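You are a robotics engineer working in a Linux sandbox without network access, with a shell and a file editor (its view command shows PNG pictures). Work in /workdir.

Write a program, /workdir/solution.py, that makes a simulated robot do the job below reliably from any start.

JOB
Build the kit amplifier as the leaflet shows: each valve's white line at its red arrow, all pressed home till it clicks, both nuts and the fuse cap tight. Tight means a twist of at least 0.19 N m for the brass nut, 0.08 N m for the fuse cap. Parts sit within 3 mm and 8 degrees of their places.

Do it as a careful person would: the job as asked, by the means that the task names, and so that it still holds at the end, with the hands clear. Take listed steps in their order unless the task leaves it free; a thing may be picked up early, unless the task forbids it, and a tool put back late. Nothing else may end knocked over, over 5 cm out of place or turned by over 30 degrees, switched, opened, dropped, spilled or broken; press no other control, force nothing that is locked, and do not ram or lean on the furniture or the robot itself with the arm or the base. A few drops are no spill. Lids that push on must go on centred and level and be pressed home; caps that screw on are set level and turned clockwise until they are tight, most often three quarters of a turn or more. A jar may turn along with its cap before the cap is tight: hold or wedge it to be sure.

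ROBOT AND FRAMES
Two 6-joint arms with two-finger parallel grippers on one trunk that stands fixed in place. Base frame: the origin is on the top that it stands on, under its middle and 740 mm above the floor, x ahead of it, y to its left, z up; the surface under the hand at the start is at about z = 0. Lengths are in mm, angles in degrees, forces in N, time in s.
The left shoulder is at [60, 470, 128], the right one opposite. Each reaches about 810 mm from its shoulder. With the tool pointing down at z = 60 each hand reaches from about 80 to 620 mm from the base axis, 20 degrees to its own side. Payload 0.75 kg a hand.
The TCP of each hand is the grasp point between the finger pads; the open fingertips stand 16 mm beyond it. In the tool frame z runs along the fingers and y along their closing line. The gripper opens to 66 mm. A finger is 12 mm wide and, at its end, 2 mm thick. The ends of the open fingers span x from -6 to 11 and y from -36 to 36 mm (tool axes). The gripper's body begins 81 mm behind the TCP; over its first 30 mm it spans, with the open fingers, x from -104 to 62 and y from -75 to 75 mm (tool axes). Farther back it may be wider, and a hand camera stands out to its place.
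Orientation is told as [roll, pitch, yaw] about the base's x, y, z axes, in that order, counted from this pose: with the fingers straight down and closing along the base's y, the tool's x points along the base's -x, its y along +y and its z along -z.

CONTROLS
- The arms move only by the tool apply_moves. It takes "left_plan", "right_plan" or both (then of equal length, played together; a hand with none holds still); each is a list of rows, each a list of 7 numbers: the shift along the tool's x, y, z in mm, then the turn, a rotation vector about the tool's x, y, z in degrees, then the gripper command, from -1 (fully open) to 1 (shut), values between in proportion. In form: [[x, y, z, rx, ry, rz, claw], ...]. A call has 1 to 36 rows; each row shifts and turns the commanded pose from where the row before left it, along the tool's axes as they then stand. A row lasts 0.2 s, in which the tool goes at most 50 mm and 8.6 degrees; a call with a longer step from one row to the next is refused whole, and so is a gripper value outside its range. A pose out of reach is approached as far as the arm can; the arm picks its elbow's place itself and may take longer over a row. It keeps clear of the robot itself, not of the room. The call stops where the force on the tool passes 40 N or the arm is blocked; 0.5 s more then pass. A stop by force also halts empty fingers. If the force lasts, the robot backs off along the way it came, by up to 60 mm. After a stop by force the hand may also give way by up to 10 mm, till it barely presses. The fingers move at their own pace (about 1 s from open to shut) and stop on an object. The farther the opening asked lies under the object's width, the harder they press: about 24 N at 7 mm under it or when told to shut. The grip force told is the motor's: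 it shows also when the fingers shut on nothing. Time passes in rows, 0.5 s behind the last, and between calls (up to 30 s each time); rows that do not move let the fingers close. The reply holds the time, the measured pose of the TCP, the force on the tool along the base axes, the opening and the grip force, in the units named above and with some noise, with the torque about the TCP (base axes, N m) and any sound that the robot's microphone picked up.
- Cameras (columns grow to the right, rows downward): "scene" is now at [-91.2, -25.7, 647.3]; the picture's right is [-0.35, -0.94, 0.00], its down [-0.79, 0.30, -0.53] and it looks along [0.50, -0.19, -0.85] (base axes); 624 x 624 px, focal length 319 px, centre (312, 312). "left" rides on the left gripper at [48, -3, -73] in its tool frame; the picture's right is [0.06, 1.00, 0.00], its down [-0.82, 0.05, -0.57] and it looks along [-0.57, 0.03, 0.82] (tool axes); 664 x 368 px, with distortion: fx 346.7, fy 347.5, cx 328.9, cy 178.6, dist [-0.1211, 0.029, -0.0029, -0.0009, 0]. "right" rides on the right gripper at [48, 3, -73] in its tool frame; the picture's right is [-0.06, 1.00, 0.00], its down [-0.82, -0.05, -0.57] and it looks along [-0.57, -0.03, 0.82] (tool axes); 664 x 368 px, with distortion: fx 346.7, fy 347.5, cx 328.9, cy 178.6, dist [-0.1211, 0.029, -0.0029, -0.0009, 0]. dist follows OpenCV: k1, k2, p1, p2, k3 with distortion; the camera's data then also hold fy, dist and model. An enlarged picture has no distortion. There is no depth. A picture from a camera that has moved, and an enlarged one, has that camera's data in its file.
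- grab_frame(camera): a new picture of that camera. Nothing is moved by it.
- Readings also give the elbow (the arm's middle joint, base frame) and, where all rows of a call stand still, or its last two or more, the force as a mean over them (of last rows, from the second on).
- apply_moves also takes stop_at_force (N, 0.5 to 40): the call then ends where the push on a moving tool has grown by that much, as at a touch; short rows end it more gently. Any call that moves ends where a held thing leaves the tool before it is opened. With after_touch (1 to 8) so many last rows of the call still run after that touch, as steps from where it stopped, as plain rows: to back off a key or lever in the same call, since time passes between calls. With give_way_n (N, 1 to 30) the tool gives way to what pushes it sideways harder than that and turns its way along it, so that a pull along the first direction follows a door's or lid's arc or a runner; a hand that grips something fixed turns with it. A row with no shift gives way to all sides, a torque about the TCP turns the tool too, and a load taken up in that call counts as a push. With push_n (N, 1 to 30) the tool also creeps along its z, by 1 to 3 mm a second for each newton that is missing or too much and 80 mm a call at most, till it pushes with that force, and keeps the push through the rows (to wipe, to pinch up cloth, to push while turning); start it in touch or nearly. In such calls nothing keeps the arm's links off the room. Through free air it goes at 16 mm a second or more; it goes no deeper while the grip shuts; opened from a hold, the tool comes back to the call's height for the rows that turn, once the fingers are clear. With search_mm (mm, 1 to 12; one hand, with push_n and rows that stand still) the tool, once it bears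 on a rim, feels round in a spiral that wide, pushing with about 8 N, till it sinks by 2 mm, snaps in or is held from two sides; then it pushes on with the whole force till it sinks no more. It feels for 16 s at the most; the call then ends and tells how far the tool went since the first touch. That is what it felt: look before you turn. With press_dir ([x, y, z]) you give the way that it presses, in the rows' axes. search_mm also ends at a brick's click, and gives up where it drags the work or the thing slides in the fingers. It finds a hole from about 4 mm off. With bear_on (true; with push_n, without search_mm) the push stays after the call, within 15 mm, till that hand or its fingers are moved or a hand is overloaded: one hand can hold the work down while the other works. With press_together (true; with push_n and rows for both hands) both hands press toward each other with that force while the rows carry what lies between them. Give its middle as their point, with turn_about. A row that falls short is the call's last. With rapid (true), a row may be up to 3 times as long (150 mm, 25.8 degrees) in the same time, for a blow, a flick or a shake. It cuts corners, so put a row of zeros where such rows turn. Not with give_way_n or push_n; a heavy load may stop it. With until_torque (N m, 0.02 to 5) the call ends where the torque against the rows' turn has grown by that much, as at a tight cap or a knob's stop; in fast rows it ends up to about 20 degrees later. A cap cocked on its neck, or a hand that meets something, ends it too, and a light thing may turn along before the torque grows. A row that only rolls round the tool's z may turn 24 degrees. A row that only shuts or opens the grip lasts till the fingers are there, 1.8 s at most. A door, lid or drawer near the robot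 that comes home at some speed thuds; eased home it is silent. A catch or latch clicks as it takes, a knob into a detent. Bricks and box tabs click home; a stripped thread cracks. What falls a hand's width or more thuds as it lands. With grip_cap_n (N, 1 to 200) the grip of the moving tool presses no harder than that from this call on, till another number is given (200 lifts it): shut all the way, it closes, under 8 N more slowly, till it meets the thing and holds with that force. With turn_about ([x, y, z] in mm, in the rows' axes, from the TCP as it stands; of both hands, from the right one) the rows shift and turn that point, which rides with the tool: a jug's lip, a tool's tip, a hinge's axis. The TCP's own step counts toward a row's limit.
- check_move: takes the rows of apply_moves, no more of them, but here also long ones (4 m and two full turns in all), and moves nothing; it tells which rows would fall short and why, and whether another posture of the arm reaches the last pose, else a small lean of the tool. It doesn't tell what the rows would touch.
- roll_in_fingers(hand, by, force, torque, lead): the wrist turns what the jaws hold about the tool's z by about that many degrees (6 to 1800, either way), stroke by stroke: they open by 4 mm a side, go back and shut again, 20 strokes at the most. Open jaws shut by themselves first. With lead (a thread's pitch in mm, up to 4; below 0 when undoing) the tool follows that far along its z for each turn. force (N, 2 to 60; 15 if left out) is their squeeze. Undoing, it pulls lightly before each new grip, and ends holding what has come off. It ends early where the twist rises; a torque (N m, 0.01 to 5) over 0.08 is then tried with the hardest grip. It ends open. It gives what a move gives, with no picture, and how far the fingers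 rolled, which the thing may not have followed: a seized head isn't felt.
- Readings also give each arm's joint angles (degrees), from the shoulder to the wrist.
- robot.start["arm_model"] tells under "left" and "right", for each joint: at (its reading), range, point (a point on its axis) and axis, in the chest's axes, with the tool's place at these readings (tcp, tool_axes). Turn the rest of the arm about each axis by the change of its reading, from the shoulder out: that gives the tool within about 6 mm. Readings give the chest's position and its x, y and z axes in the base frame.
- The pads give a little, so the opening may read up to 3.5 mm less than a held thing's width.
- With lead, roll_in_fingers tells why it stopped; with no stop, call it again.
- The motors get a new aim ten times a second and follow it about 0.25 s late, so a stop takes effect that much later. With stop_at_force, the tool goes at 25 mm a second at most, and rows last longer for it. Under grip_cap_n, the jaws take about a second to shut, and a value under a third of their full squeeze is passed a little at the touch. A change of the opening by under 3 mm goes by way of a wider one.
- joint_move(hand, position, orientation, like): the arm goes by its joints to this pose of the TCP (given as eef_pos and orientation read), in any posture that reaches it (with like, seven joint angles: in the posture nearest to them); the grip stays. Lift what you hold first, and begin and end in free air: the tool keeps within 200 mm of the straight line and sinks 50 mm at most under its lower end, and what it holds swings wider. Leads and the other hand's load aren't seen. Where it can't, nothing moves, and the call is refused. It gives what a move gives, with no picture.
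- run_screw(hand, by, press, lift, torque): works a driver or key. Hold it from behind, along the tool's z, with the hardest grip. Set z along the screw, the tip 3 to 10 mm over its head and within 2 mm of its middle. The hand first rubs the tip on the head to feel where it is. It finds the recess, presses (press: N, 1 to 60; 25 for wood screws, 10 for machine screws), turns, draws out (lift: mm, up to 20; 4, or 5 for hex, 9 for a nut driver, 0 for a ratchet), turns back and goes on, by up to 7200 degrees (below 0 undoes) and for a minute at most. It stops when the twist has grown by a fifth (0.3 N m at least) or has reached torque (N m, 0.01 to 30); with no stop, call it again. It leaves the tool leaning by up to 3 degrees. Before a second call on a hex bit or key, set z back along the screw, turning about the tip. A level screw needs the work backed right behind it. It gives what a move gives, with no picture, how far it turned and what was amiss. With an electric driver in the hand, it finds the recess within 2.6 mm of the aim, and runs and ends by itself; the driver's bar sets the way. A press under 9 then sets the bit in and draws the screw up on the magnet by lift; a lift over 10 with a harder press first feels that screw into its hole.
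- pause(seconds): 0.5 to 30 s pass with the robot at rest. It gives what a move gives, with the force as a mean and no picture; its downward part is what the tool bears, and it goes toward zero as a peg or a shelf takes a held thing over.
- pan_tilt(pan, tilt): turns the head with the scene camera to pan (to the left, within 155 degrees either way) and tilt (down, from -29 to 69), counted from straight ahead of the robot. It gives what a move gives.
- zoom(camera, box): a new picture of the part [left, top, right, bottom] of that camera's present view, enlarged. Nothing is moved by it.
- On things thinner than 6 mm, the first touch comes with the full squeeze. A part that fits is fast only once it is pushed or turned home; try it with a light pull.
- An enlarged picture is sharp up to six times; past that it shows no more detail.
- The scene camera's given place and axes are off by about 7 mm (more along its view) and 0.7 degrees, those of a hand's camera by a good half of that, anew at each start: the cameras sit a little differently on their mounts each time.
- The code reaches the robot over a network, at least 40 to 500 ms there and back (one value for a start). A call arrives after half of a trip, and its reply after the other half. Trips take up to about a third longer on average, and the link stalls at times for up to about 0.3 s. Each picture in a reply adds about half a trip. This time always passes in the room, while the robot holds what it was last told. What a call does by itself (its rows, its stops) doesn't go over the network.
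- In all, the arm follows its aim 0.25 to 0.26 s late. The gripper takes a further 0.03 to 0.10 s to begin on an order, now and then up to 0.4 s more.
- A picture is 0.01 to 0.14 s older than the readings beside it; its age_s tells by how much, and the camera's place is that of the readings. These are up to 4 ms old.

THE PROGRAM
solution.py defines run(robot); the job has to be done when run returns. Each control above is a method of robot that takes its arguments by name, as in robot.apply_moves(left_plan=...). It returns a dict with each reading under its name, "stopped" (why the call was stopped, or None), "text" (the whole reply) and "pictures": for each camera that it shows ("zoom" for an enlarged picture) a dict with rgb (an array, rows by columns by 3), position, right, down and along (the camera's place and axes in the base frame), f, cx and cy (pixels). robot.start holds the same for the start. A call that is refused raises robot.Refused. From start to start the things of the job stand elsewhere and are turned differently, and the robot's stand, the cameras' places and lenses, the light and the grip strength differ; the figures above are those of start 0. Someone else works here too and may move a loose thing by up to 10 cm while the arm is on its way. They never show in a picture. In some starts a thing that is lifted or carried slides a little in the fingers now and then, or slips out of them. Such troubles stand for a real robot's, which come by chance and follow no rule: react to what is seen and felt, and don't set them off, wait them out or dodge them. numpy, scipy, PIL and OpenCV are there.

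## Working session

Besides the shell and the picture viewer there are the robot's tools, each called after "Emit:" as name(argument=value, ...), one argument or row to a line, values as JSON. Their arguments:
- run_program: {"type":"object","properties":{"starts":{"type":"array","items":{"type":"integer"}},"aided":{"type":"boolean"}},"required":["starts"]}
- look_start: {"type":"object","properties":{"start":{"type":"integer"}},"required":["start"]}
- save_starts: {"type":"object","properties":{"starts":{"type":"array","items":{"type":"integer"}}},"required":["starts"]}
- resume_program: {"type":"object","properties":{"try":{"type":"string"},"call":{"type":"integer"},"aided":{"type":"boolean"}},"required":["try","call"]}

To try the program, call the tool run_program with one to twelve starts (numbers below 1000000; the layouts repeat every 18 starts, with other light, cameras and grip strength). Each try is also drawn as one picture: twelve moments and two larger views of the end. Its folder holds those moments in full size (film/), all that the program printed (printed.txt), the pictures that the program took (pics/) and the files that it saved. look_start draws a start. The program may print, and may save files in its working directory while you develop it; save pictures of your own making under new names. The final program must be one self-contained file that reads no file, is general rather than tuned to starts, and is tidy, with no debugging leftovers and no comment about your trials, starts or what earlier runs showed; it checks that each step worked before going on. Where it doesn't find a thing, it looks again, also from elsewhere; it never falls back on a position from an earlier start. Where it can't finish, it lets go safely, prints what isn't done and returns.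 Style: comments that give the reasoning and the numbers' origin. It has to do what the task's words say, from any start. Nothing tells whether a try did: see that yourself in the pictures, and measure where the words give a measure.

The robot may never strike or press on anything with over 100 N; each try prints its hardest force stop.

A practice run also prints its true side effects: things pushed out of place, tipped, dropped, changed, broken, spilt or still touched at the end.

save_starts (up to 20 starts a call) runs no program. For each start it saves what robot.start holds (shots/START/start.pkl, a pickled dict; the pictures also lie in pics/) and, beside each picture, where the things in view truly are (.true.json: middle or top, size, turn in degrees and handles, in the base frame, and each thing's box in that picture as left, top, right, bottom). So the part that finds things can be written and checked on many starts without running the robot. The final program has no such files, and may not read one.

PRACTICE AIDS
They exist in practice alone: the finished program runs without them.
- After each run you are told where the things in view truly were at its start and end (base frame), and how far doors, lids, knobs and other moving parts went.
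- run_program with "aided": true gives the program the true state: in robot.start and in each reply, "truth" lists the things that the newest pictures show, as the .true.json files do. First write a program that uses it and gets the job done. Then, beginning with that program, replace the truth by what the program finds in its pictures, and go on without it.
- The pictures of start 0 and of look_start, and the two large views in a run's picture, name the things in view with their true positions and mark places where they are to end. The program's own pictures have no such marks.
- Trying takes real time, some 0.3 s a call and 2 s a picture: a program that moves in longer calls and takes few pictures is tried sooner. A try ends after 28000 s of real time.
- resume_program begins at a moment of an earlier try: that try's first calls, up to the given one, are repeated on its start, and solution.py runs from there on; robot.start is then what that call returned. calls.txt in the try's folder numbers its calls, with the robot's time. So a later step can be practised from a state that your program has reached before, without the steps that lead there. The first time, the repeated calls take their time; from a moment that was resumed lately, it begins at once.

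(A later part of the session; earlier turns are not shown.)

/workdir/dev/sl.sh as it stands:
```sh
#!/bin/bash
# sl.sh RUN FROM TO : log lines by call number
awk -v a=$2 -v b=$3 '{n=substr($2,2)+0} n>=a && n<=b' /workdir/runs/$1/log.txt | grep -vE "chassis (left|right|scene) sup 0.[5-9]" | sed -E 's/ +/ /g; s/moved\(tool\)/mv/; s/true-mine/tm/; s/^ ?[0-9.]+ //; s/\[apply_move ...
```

View /workdir/runs/027_start155/film.png

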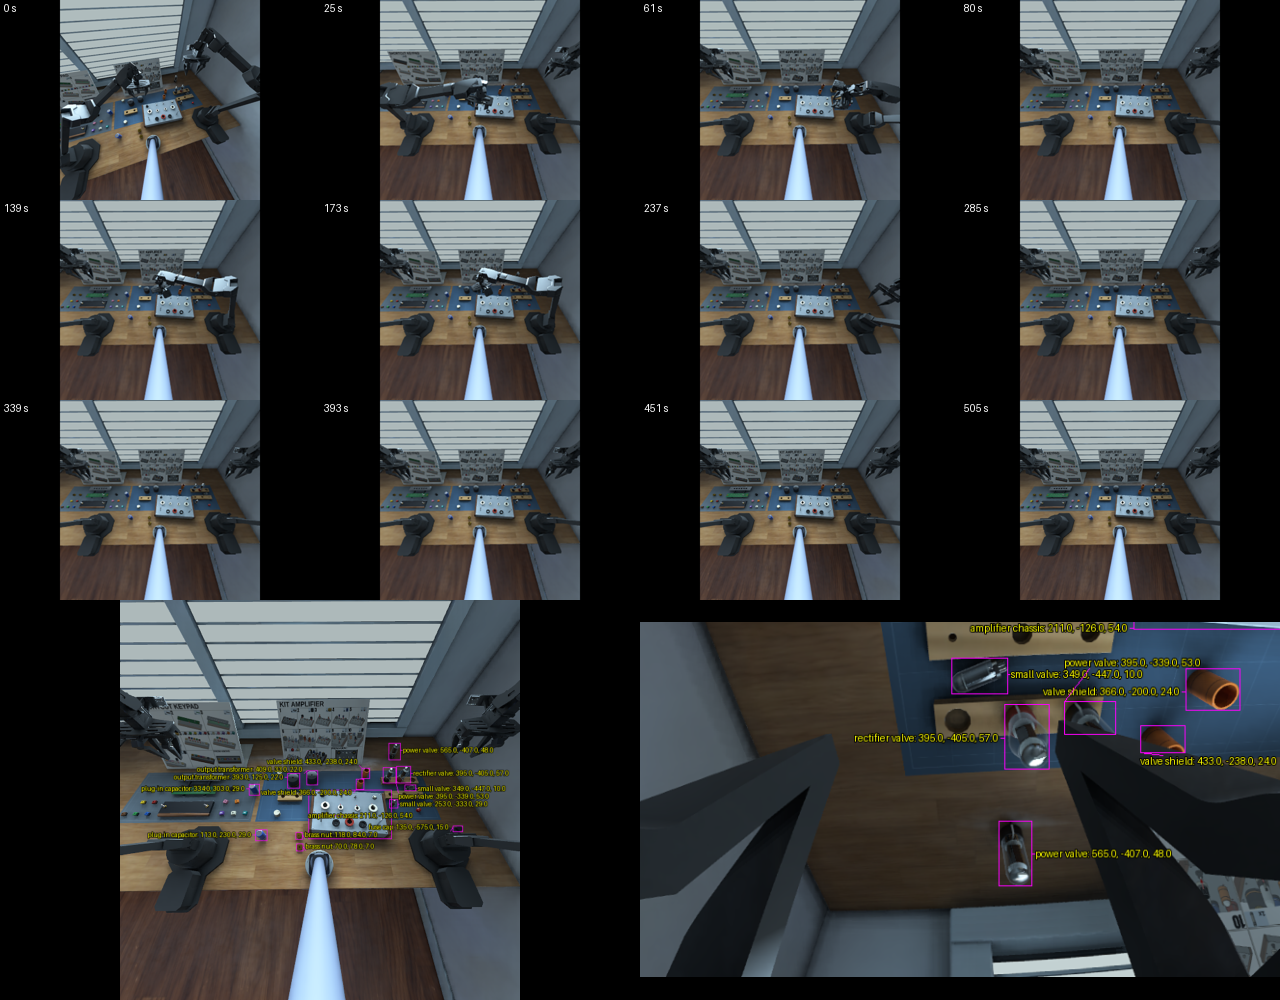

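```bash
cd /workdir && grep -vE "permits|check_move" runs/027_start173/log.txt | grep -vE "chassis (left|right|scene) sup 0.[5-9]|dip|nudge" | sed -n 8,32p | cut -c1-170; echo; dev/sl.sh 027_start171 39 317 170
```

```text
 218.0 #98    inserted True [] tool lean 1
 222.3 #103    look confirm 0.64 moved(tool) [-0.1 -0.2 -0. ] turn 0.3 w 24.1 true-mine [ 0.3 -0.1 -0. ] yaw -30 tilt 0 z [54.0, 86.0]
 222.3 #103    mounted true-mine [0.1 0.  0. ] yaw -30 tilt 0 z [54.0, 86.0] likeness 0.61
 222.3 #103 PICK fuse cap left at [348.4 415.4  15. ] lean 0 tilt 12 open 39.0 score 0.51
 234.3 #106    look locate 0.39 moved(tool) [-0.5  8.2  0.1] turn 0.0 w 39.0 no truth
 234.3 #107 TROUBLE the fuse cap is not where it was seen ['locate', 'pick', 'deliver', 'advance', 'noisy']
 234.3 #107 RECOVER
 234.3 #107 SURVEY
 243.0 #118    missing [] racks 3 leaflets 2 fallen ['small valve'] min score 0.51
 243.0 #118 PICK fuse cap left at [348.4 415.4  15. ] lean 0 tilt 12 open 39.0 score 0.51
 259.1 #120    look locate 0.38 moved(tool) [-0.6  8.3  0.1] turn 0.0 w 39.0 no truth
 259.1 #121 TROUBLE the fuse cap is not where it was seen ['locate', 'pick', 'deliver', 'advance', 'noisy']
 259.1 #121 RECOVER
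 259.1 #121 SURVEY
 267.7 #132    missing ['fuse cap'] racks 3 leaflets 2 fallen ['small valve'] min score 0.62
 267.7 #132 SEARCH fuse cap
 309.7 #137 TROUBLE no clear way ['route', 'travel', 'look_from_above', 'search', 'advance']
 309.7 #137 TROUBLE no clear way ['route', 'travel', 'look_from_above', 'search', 'advance']
 334.6 #207 TROUBLE no way is found to take it to its place ['deliver', 'advance', 'noisy', 'flipping', 'build']
 334.6 #207 RECOVER
 334.6 #207 SURVEY
 365.5 #218    missing [] racks 3 leaflets 2 fallen ['small valve'] min score 0.62
 365.5 #284 TROUBLE no way is found to take it to its place ['deliver', 'advance', 'noisy', 'flipping', 'build']
 365.5 #284 RECOVER
 365.5 #284 SURVEY

#39 missing [] racks 3 leaflets 2 fallen [] min score 0.62
#39 PICK pointer knob left at [372. 340.4 9.4] lean 0 tilt 45 open 45.0 score 0.89
#41 look locate 0.71 mv [ 1.7 -2.6 1.6] turn 0.0 w 45.0 no truth
#41 PICK pointer knob left at [368.8 339.3 9.4] lean 0 tilt 45 open 45.0 score 0.89
#43 look locate 0.70 mv [ 0.1 -0.1 0. ] turn 0.0 w 45.0 no truth
#48 SET DOWN [400.3 453.1 14. ]
#50 look check_hold 0.54 mv [ 1.6 0.3 -2.3] turn 0.3 w 27.2 no truth
#50 hold [ 0.7 -0.7 -0.2 -3.9 -1.1 3.5] no truth
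#52 dip(2) 0.3 miss [-0.3 0.1] F [-2.3, 1.4, 1.7] [-0.03, -0.14, -0.09] w 27.2 
#54 PICK pointer knob left at [405.2 445. 14. ] lean 90 tilt 135 open 46.0 score 0.89
#57 look locate 0.68 mv [-2.6 -0.1 -0.1] turn 1.3 w 45.2 no truth
#57 PICK pointer knob left at [409. 438.7 13.8] lean 89 tilt 135 open 46.0 score 0.89
#59 look locate 0.59 mv [ 0.3 -0.3 -1.4] turn 0.6 w 45.2 no truth
#72 look check_hold 0.41 mv [-4.8 1.2 4.4] turn 0.3 w 26.9 no truth
#72 hold [ 1.9 0.1 -4.7 -0.1 11.7 0. ] no truth
#72 SET DOWN [555. 385. 18.7]
#72 TROUBLE out of reach ['reach', 'route', 'travel', 'set_down', 'flipping']
#72 RECOVER
#73 SET DOWN [525. 315.6 14. ]
#76 look check_hold 0.64 mv [ 0.4 -0. 0.2] turn 0.5 w 26.9 no truth
#76 hold [ 0.5 -0. 0.2 -0. -0.5 -0. ] no truth
#80 dip(4) 1.1 miss [-1.5 -1. ] F [-5.3, 4.8, 0.9] [-0.03, -0.11, -0.09] w 26.9 
#82 SURVEY
#93 missing [] racks 3 leaflets 2 fallen ['pointer knob'] min score 0.62
#93 PICK pointer knob left at [470.9 196.9 9.4] lean 0 tilt 0 open 45.0 score 0.87
#95 look locate 0.73 mv [ 0.3 2.5 -0. ] turn 0.0 w 44.9 tm [ 1.2 -0.2 0.6] yaw -99 tilt 0 z [0.0, 19.0]
#95 PICK pointer knob left at [468.4 196.2 9.4] lean 0 tilt 12 open 45.0 score 0.87
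#97 look locate 0.73 mv [-1.2 0.5 0.2] turn 0.0 w 44.9 tm [0.5 1. 0.5] yaw 3 tilt 0 z [0.0, 19.0]
#107 MOUNT pointer knob [ 30. -66.]
#109 look check_hold 0.62 mv [-0.5 0.1 -0.4] turn 0.0 w 27.1 tm [-2. 2. 1.5] yaw -3 tilt 1 z [73.0, 92.0]
#109 hold [-0.6 0. -0.4 -0.4 0. -2.1] tm [-2. 2. 1.5] yaw -5 tilt 1 z [73.0, 92.0]
#119 dip(9) -4.8 miss [0.3 0.3] [ 1.5 0.3 6.5 -0.2 -0.1 -0.1] F [0.8, -2.3, -1.1] [-0.16, 0.04, 0.02] w 27.1 
#120 heard: snap
#120 lower -2 [ 1.9 0.5 -0.4 -0. -0.6 0.1] F [-0.2, -0.4, -0.2] [0.04, 0.11, 0.01] w 27.1 
#120 inserted True ['snap'] tool lean 13
#124 look confirm 0.68 mv [-0.5 0.1 -0.4] turn 1.3 w 45.7 no truth
#124 mounted no truth likeness 0.67
#124 PICK pointer knob left at [524.3 323.8 14. ] lean 90 tilt 60 open 37.0 score 0.89
#126 look locate 0.35 mv [ 1. -0.7 -1.5] turn 0.7 w 37.3 no truth
#127 PICK pointer knob left at [526.9 306. 9.4] lean 0 tilt 12 open 45.0 score 0.89
#129 look locate -0.04 mv [-2. 14.1 0.5] turn 0.0 w 44.9 no truth
#130 TROUBLE the pointer knob is not where it was seen ['locate', 'pick', 'deliver', 'advance', 'noisy']
#130 RECOVER
#130 SURVEY
#141 missing [] racks 3 leaflets 2 fallen ['pointer knob'] min score 0.62
#141 PICK pointer knob left at [523.4 326. 13.9] lean 89 tilt 90 open 45.0 score 0.82
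#143 look locate 0.37 mv [ 0.1 -0.4 -1.7] turn 0.5 w 44.9 no truth
#144 PICK pointer knob left at [523. 325.3 13.8] lean 88 tilt 75 open 45.0 score 0.82
#146 look locate 0.34 mv [ 0.8 -0. -2.8] turn 0.8 w 44.9 no truth
#147 PICK pointer knob left at [521.5 317.4 9.4] lean 0 tilt 12 open 45.0 score 0.82
#149 look locate 0.29 mv [-9.9 6.9 2.1] turn 0.0 w 44.9 no truth
#150 TROUBLE the pointer knob is not where it was seen ['locate', 'pick', 'deliver', 'advance', 'noisy']
#150 RECOVER
#150 SURVEY
#161 missing [] racks 3 leaflets 2 fallen ['pointer knob'] min score 0.62
#161 PICK pointer knob left at [523. 326.1 13.8] lean 88 tilt 75 open 46.0 score 0.84
#163 look locate 0.35 mv [-1.1 -0.2 0.5] turn 0.5 w 46.0 no truth
#164 PICK pointer knob left at [524.1 317.3 9.3] lean 0 tilt 0 open 45.0 score 0.84
#166 look locate 0.20 mv [-0.6 -8.6 -0. ] turn 0.0 w 44.9 no truth
#167 TROUBLE the pointer knob is not where it was seen ['locate', 'pick', 'deliver', 'advance', 'noisy']
#167 RECOVER
#167 SURVEY
#178 missing [] racks 3 leaflets 2 fallen ['pointer knob'] min score 0.62
#178 PICK pointer knob left at [524.8 327. 14. ] lean 88 tilt 90 open 45.0 score 0.82
#180 look locate 0.37 mv [-0.6 -1.5 -1.2] turn 0.4 w 44.9 no truth
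#181 PICK pointer knob left at [523.2 325.8 13.8] lean 89 tilt 90 open 45.0 score 0.82
#183 look locate 0.35 mv [-0. -0.5 -1.6] turn 0.7 w 44.9 no truth
#184 PICK pointer knob left at [521.3 320.7 9.3] lean 0 tilt 12 open 45.0 score 0.82
#186 look locate 0.32 mv [-10.1 2.5 2.2] turn 0.0 w 44.9 no truth
#187 TROUBLE the pointer knob is not where it was seen ['locate', 'pick', 'deliver', 'advance', 'noisy']
#187 RECOVER
#187 SURVEY
#198 missing [] racks 3 leaflets 2 fallen ['pointer knob'] min score 0.62
#198 PICK pointer knob left at [523.1 326.1 13.9] lean 88 tilt 75 open 45.0 score 0.87
#200 look locate 0.33 mv [ 0.1 -0. -1.8] turn 1.2 w 44.9 no truth
#201 PICK pointer knob left at [521.6 317.1 9.3] lean 0 tilt 0 open 45.0 score 0.87
#203 look locate 0.32 mv [-4.9 10.3 0. ] turn 0.0 w 44.9 no truth
#204 TROUBLE the pointer knob is not where it was seen ['locate', 'pick', 'deliver', 'advance', 'noisy']
#204 RECOVER
#204 SURVEY
#215 missing [] racks 3 leaflets 2 fallen ['pointer knob'] min score 0.62
#215 PICK pointer knob left at [524.9 327. 13.8] lean 88 tilt 75 open 45.0 score 0.82
#217 look locate 0.39 mv [-1.2 -1.6 -0.9] turn 0.7 w 44.9 no truth
#218 PICK pointer knob left at [523.2 325.1 13.8] lean 89 tilt 90 open 45.0 score 0.82
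#220 look locate 0.37 mv [ 0.8 -0.3 -1.8] turn 0.6 w 44.9 no truth
#230 look check_hold 0.36 mv [ 0.2 -0. -0.1] turn 0.4 w 27.1 no truth
#231 hold [-2. -1.1 0. -4.2 6.1 0.2] no truth
#231 SET DOWN [564.4 265. 14. ]
#233 look check_hold 0.45 mv [ 0.5 -0.2 0.1] turn 0.3 w 27.1 no truth
#234 hold [ 0.6 0.4 0.1 2.3 -0.3 -0.2] no truth
#236 dip(2) -0.2 miss [-0. 0.9] F [-0.2, -0.4, 2.5] [-0.03, 0.04, 0.04] w 27.1 
#238 PICK pointer knob left at [556.2 265.5 14. ] lean 90 tilt 45 open 45.0 score 0.82
#240 look locate 0.33 mv [-1.3 5.7 2.5] turn 1.1 w 44.7 no truth
#242 TROUBLE the pointer knob is not where it was seen ['locate', 'pick', 'deliver', 'advance', 'noisy']
#242 RECOVER
#242 SURVEY
#253 missing [] racks 3 leaflets 2 fallen ['pointer knob'] min score 0.62
#253 PICK pointer knob left at [561.5 270.7 14.7] lean 83 tilt 90 open 45.0 score 0.76
#255 look locate 0.53 mv [ 0.9 -1.4 0.3] turn 0.1 w 44.7 no truth
#266 look check_hold 0.55 mv [ 2.6 -0.1 -0.3] turn 0.7 w 27.0 no truth
#266 hold [ 1.8 -0. 0.6 0. -0.3 -0. ] no truth
#266 SET DOWN [499.7 243.1 14. ]
#268 look check_hold 0.55 mv [-1. 0.1 -0.4] turn 0.7 w 26.9 no truth
#268 hold [-1.2 0.1 -0.3 -0.1 0.7 0. ] no truth
#270 dip(2) 0.5 miss [-0.7 -1.3] F [-4.4, 1.9, 0.8] [-0.1, -0.09, 0.0] w 26.9 
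#272 PICK pointer knob left at [494.2 233.6 14. ] lean 90 tilt 45 open 45.0 score 0.76
#274 look locate 0.08 mv [ 0.8 6.8 -1.6] turn 0.2 w 44.6 no truth
#275 PICK pointer knob left at [490.4 240.5 14. ] lean 88 tilt 45 open 45.0 score 0.76
#275 TROUBLE no clear way ['route', 'travel', 'pick', 'deliver', 'advance']
#275 RECOVER
#275 SURVEY
#286 missing [] racks 3 leaflets 2 fallen ['pointer knob'] min score 0.62
#286 PICK pointer knob left at [490.4 240.5 14. ] lean 88 tilt 45 open 45.0 score 0.76
#286 TROUBLE no clear way ['route', 'travel', 'pick', 'deliver', 'advance']
#286 RECOVER
#286 SURVEY
#296 missing [] racks 3 leaflets 2 fallen ['pointer knob'] min score 0.62
#296 PICK pointer knob left at [490.4 240.5 14. ] lean 88 tilt 45 open 45.0 score 0.76
#296 TROUBLE no clear way ['route', 'travel', 'pick', 'deliver', 'advance']
#296 RECOVER
#296 SURVEY
#306 missing [] racks 3 leaflets 2 fallen ['pointer knob'] min score 0.62
#306 PICK pointer knob left at [490.4 240.5 14. ] lean 88 tilt 45 open 45.0 score 0.76
#306 TROUBLE no clear way ['route', 'travel', 'pick', 'deliver', 'advance']
#306 RECOVER
#306 SURVEY
#316 missing [] racks 3 leaflets 2 fallen ['pointer knob'] min score 0.62
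#316 PICK pointer knob left at [490.4 240.5 14. ] lean 88 tilt 45 open 45.0 score 0.76
#316 TROUBLE no clear way ['route', 'travel', 'pick', 'deliver', 'advance']
#317 END pointer knob tm [-0. -0. 0.6] yaw -5 tilt 0 z [53.0, 72.0]
```

```bash
cd /workdir && python3 dev/pv.py 027_start171 126 143 240 274 255 57 2>&1 | tail -1
```

```text
(no output)
```

View /workdir/tmp/v.png

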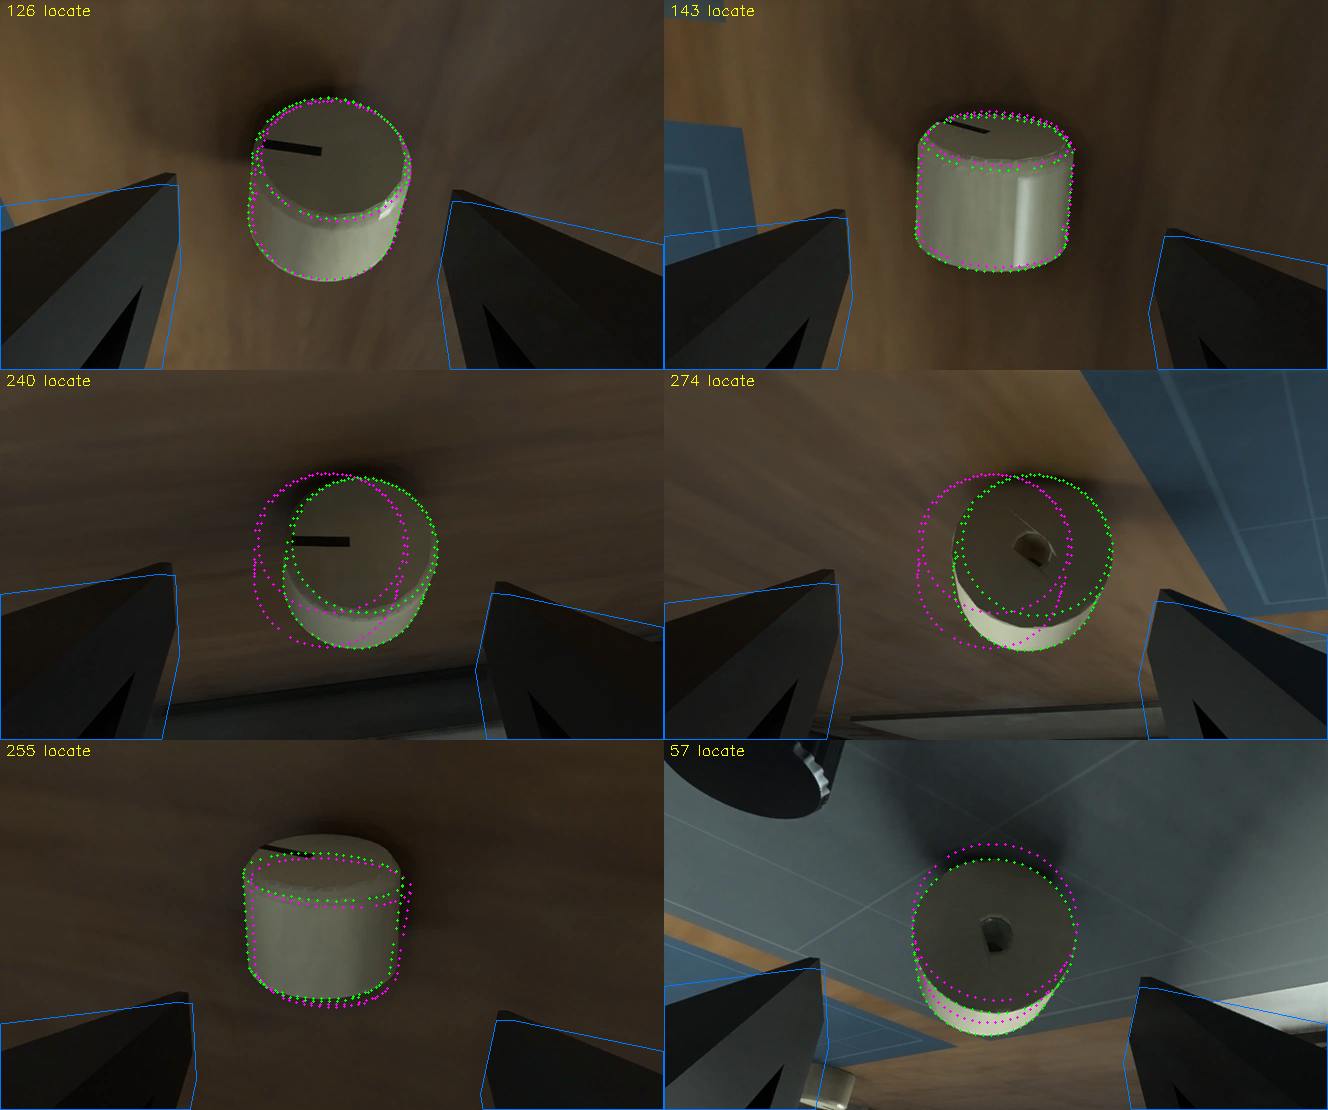

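```bash
cd /workdir && ls -d runs/02[2356]_* | wc -l; for f in runs/02[2356]_*/log.txt; do awk -v f=${f:5:12} '/PICK/{k=$4" "$5} /TROUBLE/ && /left the tool|do not hold|not at its place/ {print f,$2,k,$4,$5,$6,$7,$8,$9,$10,$11,$12,$13,$14,$(NF-4),$(NF-3),$(NF-2)}' $f; done; echo; cat runs/02[2356]_*/log.txt | grep TROUBLE | sed -E "s/.*TROUBLE //; s/ \[.*//; s/row [0-9]+/row/; s/left hand|right hand/hand/" | cut -c1-70 | sort | uniq -c | sort -rn; dev/sl.sh 027_start162 39 185 150 | grep -v "hold \["
```

```text
42
022_start59/ #51 small valve the fingers do not hold the small valve ['feel_hold', 'pick', 'deliver', ['feel_hold', 'pick', 'deliver',
023_start73/ #611 rectifier valve stopped in row 8 (right hand): the held thing left the ['follow', 'travel', 'set_down',
023_start78/ #85 transformer right stopped in row 8 (right hand): the held thing left the ['follow', 'travel', 'mount',
025_start126 #905 fuse cap the fuse cap is not at its place ['confirm', 'mount', 'dropping', ['confirm', 'mount', 'dropping',
025_start139 #72 transformer left stopped in row 9 (left hand): the held thing left the ['follow', 'travel', 'set_down',
025_start139 #516 capacitor left stopped in row 19 (left hand): the held thing left the ['follow', 'travel', 'mount',
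025_start140 #280 brass nut stopped in row 7 (left hand): the held thing left the ['follow', 'line', 'pick',
025_start143 #58 transformer left stopped in row 1 (left hand): the held thing left the ['follow', 'settle', 'dip',
025_start143 #391 transformer left stopped in row 10 (left hand): the held thing left the ['follow', 'travel', 'mount',
026_start146 #49 transformer left stopped in row 3 (left hand): the held thing left the ['follow', 'travel', 'mount',
026_start147 #491 capacitor left stopped in row 8 (left hand): the held thing left the ['follow', 'travel', 'set_down',
026_start156 #308 brass nut stopped in row 7 (left hand): the held thing left the ['follow', 'travel', 'set_down',

     26 the fuse cap is not where it was seen
     13 no hand can get at it
     12 the capacitor stands askew
     10 stopped in row (hand): the held thing left the tool; the commanded pos
      7 the transformer is not where it was seen
      7 the transformer does not go home
      5 the fuse is not where it was seen
      4 the valve shield is not where it was seen
      4 no clear way
      3 the valve shield has swung in the fingers
      2 out of reach
      2 no grasp suits its place
      2 dropped on purpose
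      1 the transformer leans on a rim
      1 the small valve is not where it was seen
      1 the small valve is not seated
      1 the small valve has swung in the fingers
      1 the rectifier valve does not go home
      1 the pointer knob is not where it was seen
      1 the lamp lens is not where it was seen
      1 the lamp lens does not go home
      1 the fuse does not go home
      1 the fuse cap is not at its place
      1 the fingers do not hold the small valve
      1 the chassis is not where it was seen
      1 the brass nut is not where it was seen
#39 missing [] racks 3 leaflets 2 fallen ['small valve'] min score 0.51
#39 PICK transformer left at [459.9 96.5 22. ] lean 0 tilt 45 open 66.0 score 0.81
#41 look locate 0.76 mv [-4.8 -1. -4.7] turn 0.0 w 65.9 tm [-2.3 -6. 0.1] yaw 137 tilt 0 z [0.0, 44.0]
#47 SET DOWN [416. 314.1 27.5]
#49 look check_hold 0.08 mv [-0.1 0. -0.1] turn 0.0 w 51.9 tm [ 0.4 1.5 -4.5] yaw 180 tilt 89 z [9.0, 65.0]
#51 dip(2) -2.7 miss [-0.9 -1.2] F [-0.2, 0.3, -3.6] [-0.04, -0.03, -0.01] w 51.9 
#53 PICK transformer left at [403.4 294.5 27.5] lean 90 tilt 135 open 66.0 score 0.81
#56 look locate 0.65 mv [ 5.7 -0.4 -2.7] turn 2.9 w 65.6 tm [-3.3 -5.3 0.6] yaw -179 tilt 90 z [0.0, 52.0]
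#56 PICK transformer left at [407.7 303. 27.3] lean 93 tilt 135 open 66.0 score 0.81
#58 look locate 0.64 mv [-0.1 -0.1 1.8] turn 1.3 w 65.6 tm [-4.2 -7.3 -0. ] yaw -178 tilt 90 z [0.0, 52.0]
#65 look check_hold 0.43 mv [-0.8 -0. 0.2] turn 0.2 w 51.6 tm [-5.3 -8.8 -1.9] yaw -178 tilt 90 z [21.0, 73.0]
#65 SET DOWN [105. 205. 44.]
#67 look check_hold 0.85 mv [-1.2 -0. -1.4] turn 0.1 w 51.6 tm [-0.8 0.3 2.1] yaw -147 tilt 175 z [14.0, 64.0]
#69 dip(2) -0.1 miss [-0.3 -0.6] F [-0.1, 3.1, -0.8] [0.0, -0.08, -0.06] w 51.6 
#71 FLIPPED
#71 TROUBLE flipped on purpose ['flipping', 'build', 'run', 'run', '<module>']
#71 RECOVER
#71 SURVEY
#82 missing [] racks 3 leaflets 2 fallen ['small valve'] min score 0.51
#82 PICK transformer right at [378.8 11.2 22. ] lean 0 tilt 12 open 66.0 score 0.77
#84 look locate 0.45 mv [ 0.3 0.8 -0.1] turn 0.0 w 66.0 tm [ 1.2 -1. 0. ] yaw -87 tilt 0 z [0.0, 44.0]
#92 MOUNT transformer [113. 58.]
#94 look check_hold 0.50 mv [ 0.1 -0.1 -0.1] turn 0.6 w 51.3 tm [-0.1 0.4 1.8] yaw -86 tilt 1 z [115.0, 161.0]
#103 dip(8) -2.8 miss [ 0.8 -0.3] [-0.5 -0.5 55.2 0.5 0.1 0.1] F [0.3, -0.2, -4.0] [-0.06, 0.04, -0.01] w 51.3 
#104 lower -2 [-0.5 0. 1. -0.2 -0.1 0.4] F [3.5, 2.7, 1.1] [-0.13, 0.21, 0.12] w 51.3 
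#105 press 6 [-0.5 -0.1 0.9 -0.5 -0.2 0.4] F [3.18, 2.46, 3.55] [-0.16, 0.24, 0.11] w 51.3 unsynced
#105 inserted True [] tool lean 11
#110 look confirm 0.69 mv [ 0.3 -0.1 -1. ] turn 0.6 w 66.0 tm [-0.3 -0. -1. ] yaw 54 tilt 0 z [50.0, 94.0]
#110 mounted tm [ 0.1 0.1 -0. ] yaw 54 tilt 0 z [50.0, 94.0] likeness 0.69
#110 PICK transformer left at [103.6 206.3 22. ] lean 0 tilt 25 open 66.0 score 0.55
#113 look locate 0.43 mv [ 0.6 2.2 -0.3] turn 0.0 w 66.3 tm [ 1.3 -2.8 0. ] yaw -178 tilt 180 z [0.0, 44.0]
#113 PICK transformer left at [100.7 203.8 22.1] lean 180 tilt 135 open 66.0 score 0.55
#116 look locate 0.79 mv [-1.1 2.2 -0.5] turn 0.2 w 66.3 tm [-0.1 1.8 0.3] yaw 2 tilt 180 z [0.0, 44.0]
#127 look check_hold 0.78 mv [-0.4 1.1 0.5] turn 0.7 w 51.6 tm [-0.6 1.8 -0. ] yaw 3 tilt 180 z [21.0, 65.0]
#127 SET DOWN [ 34.1 224. 27.5]
#129 look check_hold 0.77 mv [ 1.1 -0.4 -0. ] turn 0.6 w 51.6 tm [-2.6 1.4 -0.4] yaw 0 tilt 91 z [14.0, 68.0]
#131 dip(2) -1.9 miss [0.5 0.4] F [2.0, -3.4, -1.0] [0.07, 0.01, -0.1] w 51.2 
#133 PICK transformer left at [ 15.8 236.6 27.5] lean 90 tilt 45 open 66.0 score 0.55
#135 look locate 0.73 mv [-7.3 1.3 -7.3] turn 0.3 w 65.5 tm [ 7.4 -2.8 -1.2] yaw 0 tilt 90 z [0.0, 52.0]
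#135 PICK transformer left at [ 6.5 240.7 26.8] lean 90 tilt 45 open 66.0 score 0.55
#137 look locate 0.73 mv [ 0.1 -0.3 -0.3] turn 0.1 w 65.5 tm [ 7.3 -3. -1.1] yaw 0 tilt 90 z [0.0, 52.0]
#144 look check_hold 0.73 mv [-0.1 0.1 -0.9] turn 1.0 w 54.4 tm [ 7.7 -2.8 -2. ] yaw 0 tilt 90 z [22.0, 74.0]
#144 SET DOWN [ 45. 115. 0.]
#147 look check_hold 0.76 mv [ 1. 0. -0.3] turn 0.2 w 54.4 tm [-2.6 1.2 -0.5] yaw 1 tilt 2 z [9.0, 56.0]
#153 dip(6) 0.4 miss [ 1.6 -0.4] F [-0.3, 1.5, -3.9] [-0.2, 0.07, 0.04] w 54.4 
#155 PICK transformer right at [ 46.2 114.4 22. ] lean 0 tilt 12 open 66.0 score 0.55
#159 look locate 0.58 mv [-6.4 1.4 1.4] turn 0.0 w 66.0 tm [ 1.6 -3.9 0. ] yaw 0 tilt 0 z [0.0, 44.0]
#168 MOUNT transformer [-113. 58.]
#170 look check_hold 0.53 mv [ 4.9 0.2 -1. ] turn 0.7 w 51.9 tm [ 1.4 -1.4 2.3] yaw 1 tilt 1 z [115.0, 160.0]
#176 dip(5) -3.8 miss [0.7 0.2] [ 0.3 0.3 54.2 -0.5 -0.8 -0.4] F [0.4, 2.8, -4.2] [-0.06, 0.1, 0.02] w 51.8 
#177 lower -2 [ 0.4 1.3 0.2 0.1 0. -0.1] F [-0.1, 1.0, 1.8] [0.04, -0.08, -0.12] w 51.7 
#178 press 6 [ 0.2 1.3 0.1 0.1 0.2 -0. ] F [-0.15, -0.65, 4.14] [0.11, -0.1, -0.06] w 51.7 unsynced
#178 inserted True [] tool lean 12
#183 look confirm 0.67 mv [ 0.3 -0.4 0.1] turn 0.3 w 65.6 tm [0.4 0.2 0.1] yaw -77 tilt 0 z [50.0, 94.0]
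#183 mounted tm [-0. -0. 0.] yaw -77 tilt 0 z [50.0, 94.0] likeness 0.71
#185 END transformer tm [ 0.1 0.1 -0. ] yaw 54 tilt 0 z [50.0, 94.0]
#185 END transformer tm [-0. -0. 0.] yaw -77 tilt 0 z [50.0, 94.0]
```

```bash
cd /workdir && ls; wc -l src/*
```

```text
build.py
dev
mont.py
pics
runs
shots
solution.py
src
start0
tmp
   139 src/10_geometry.py
   237 src/20_edges.py
    87 src/30_chassis.py
   139 src/35_parts.py
    58 src/37_furniture.py
   380 src/38_finding.py
   419 src/40_arm.py
    83 src/50_room.py
   338 src/60_bench.py
   304 src/70_plan.py
   476 src/75_handling.py
   176 src/80_job.py
  2836 total
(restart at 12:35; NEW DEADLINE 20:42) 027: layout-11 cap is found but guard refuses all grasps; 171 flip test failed
```

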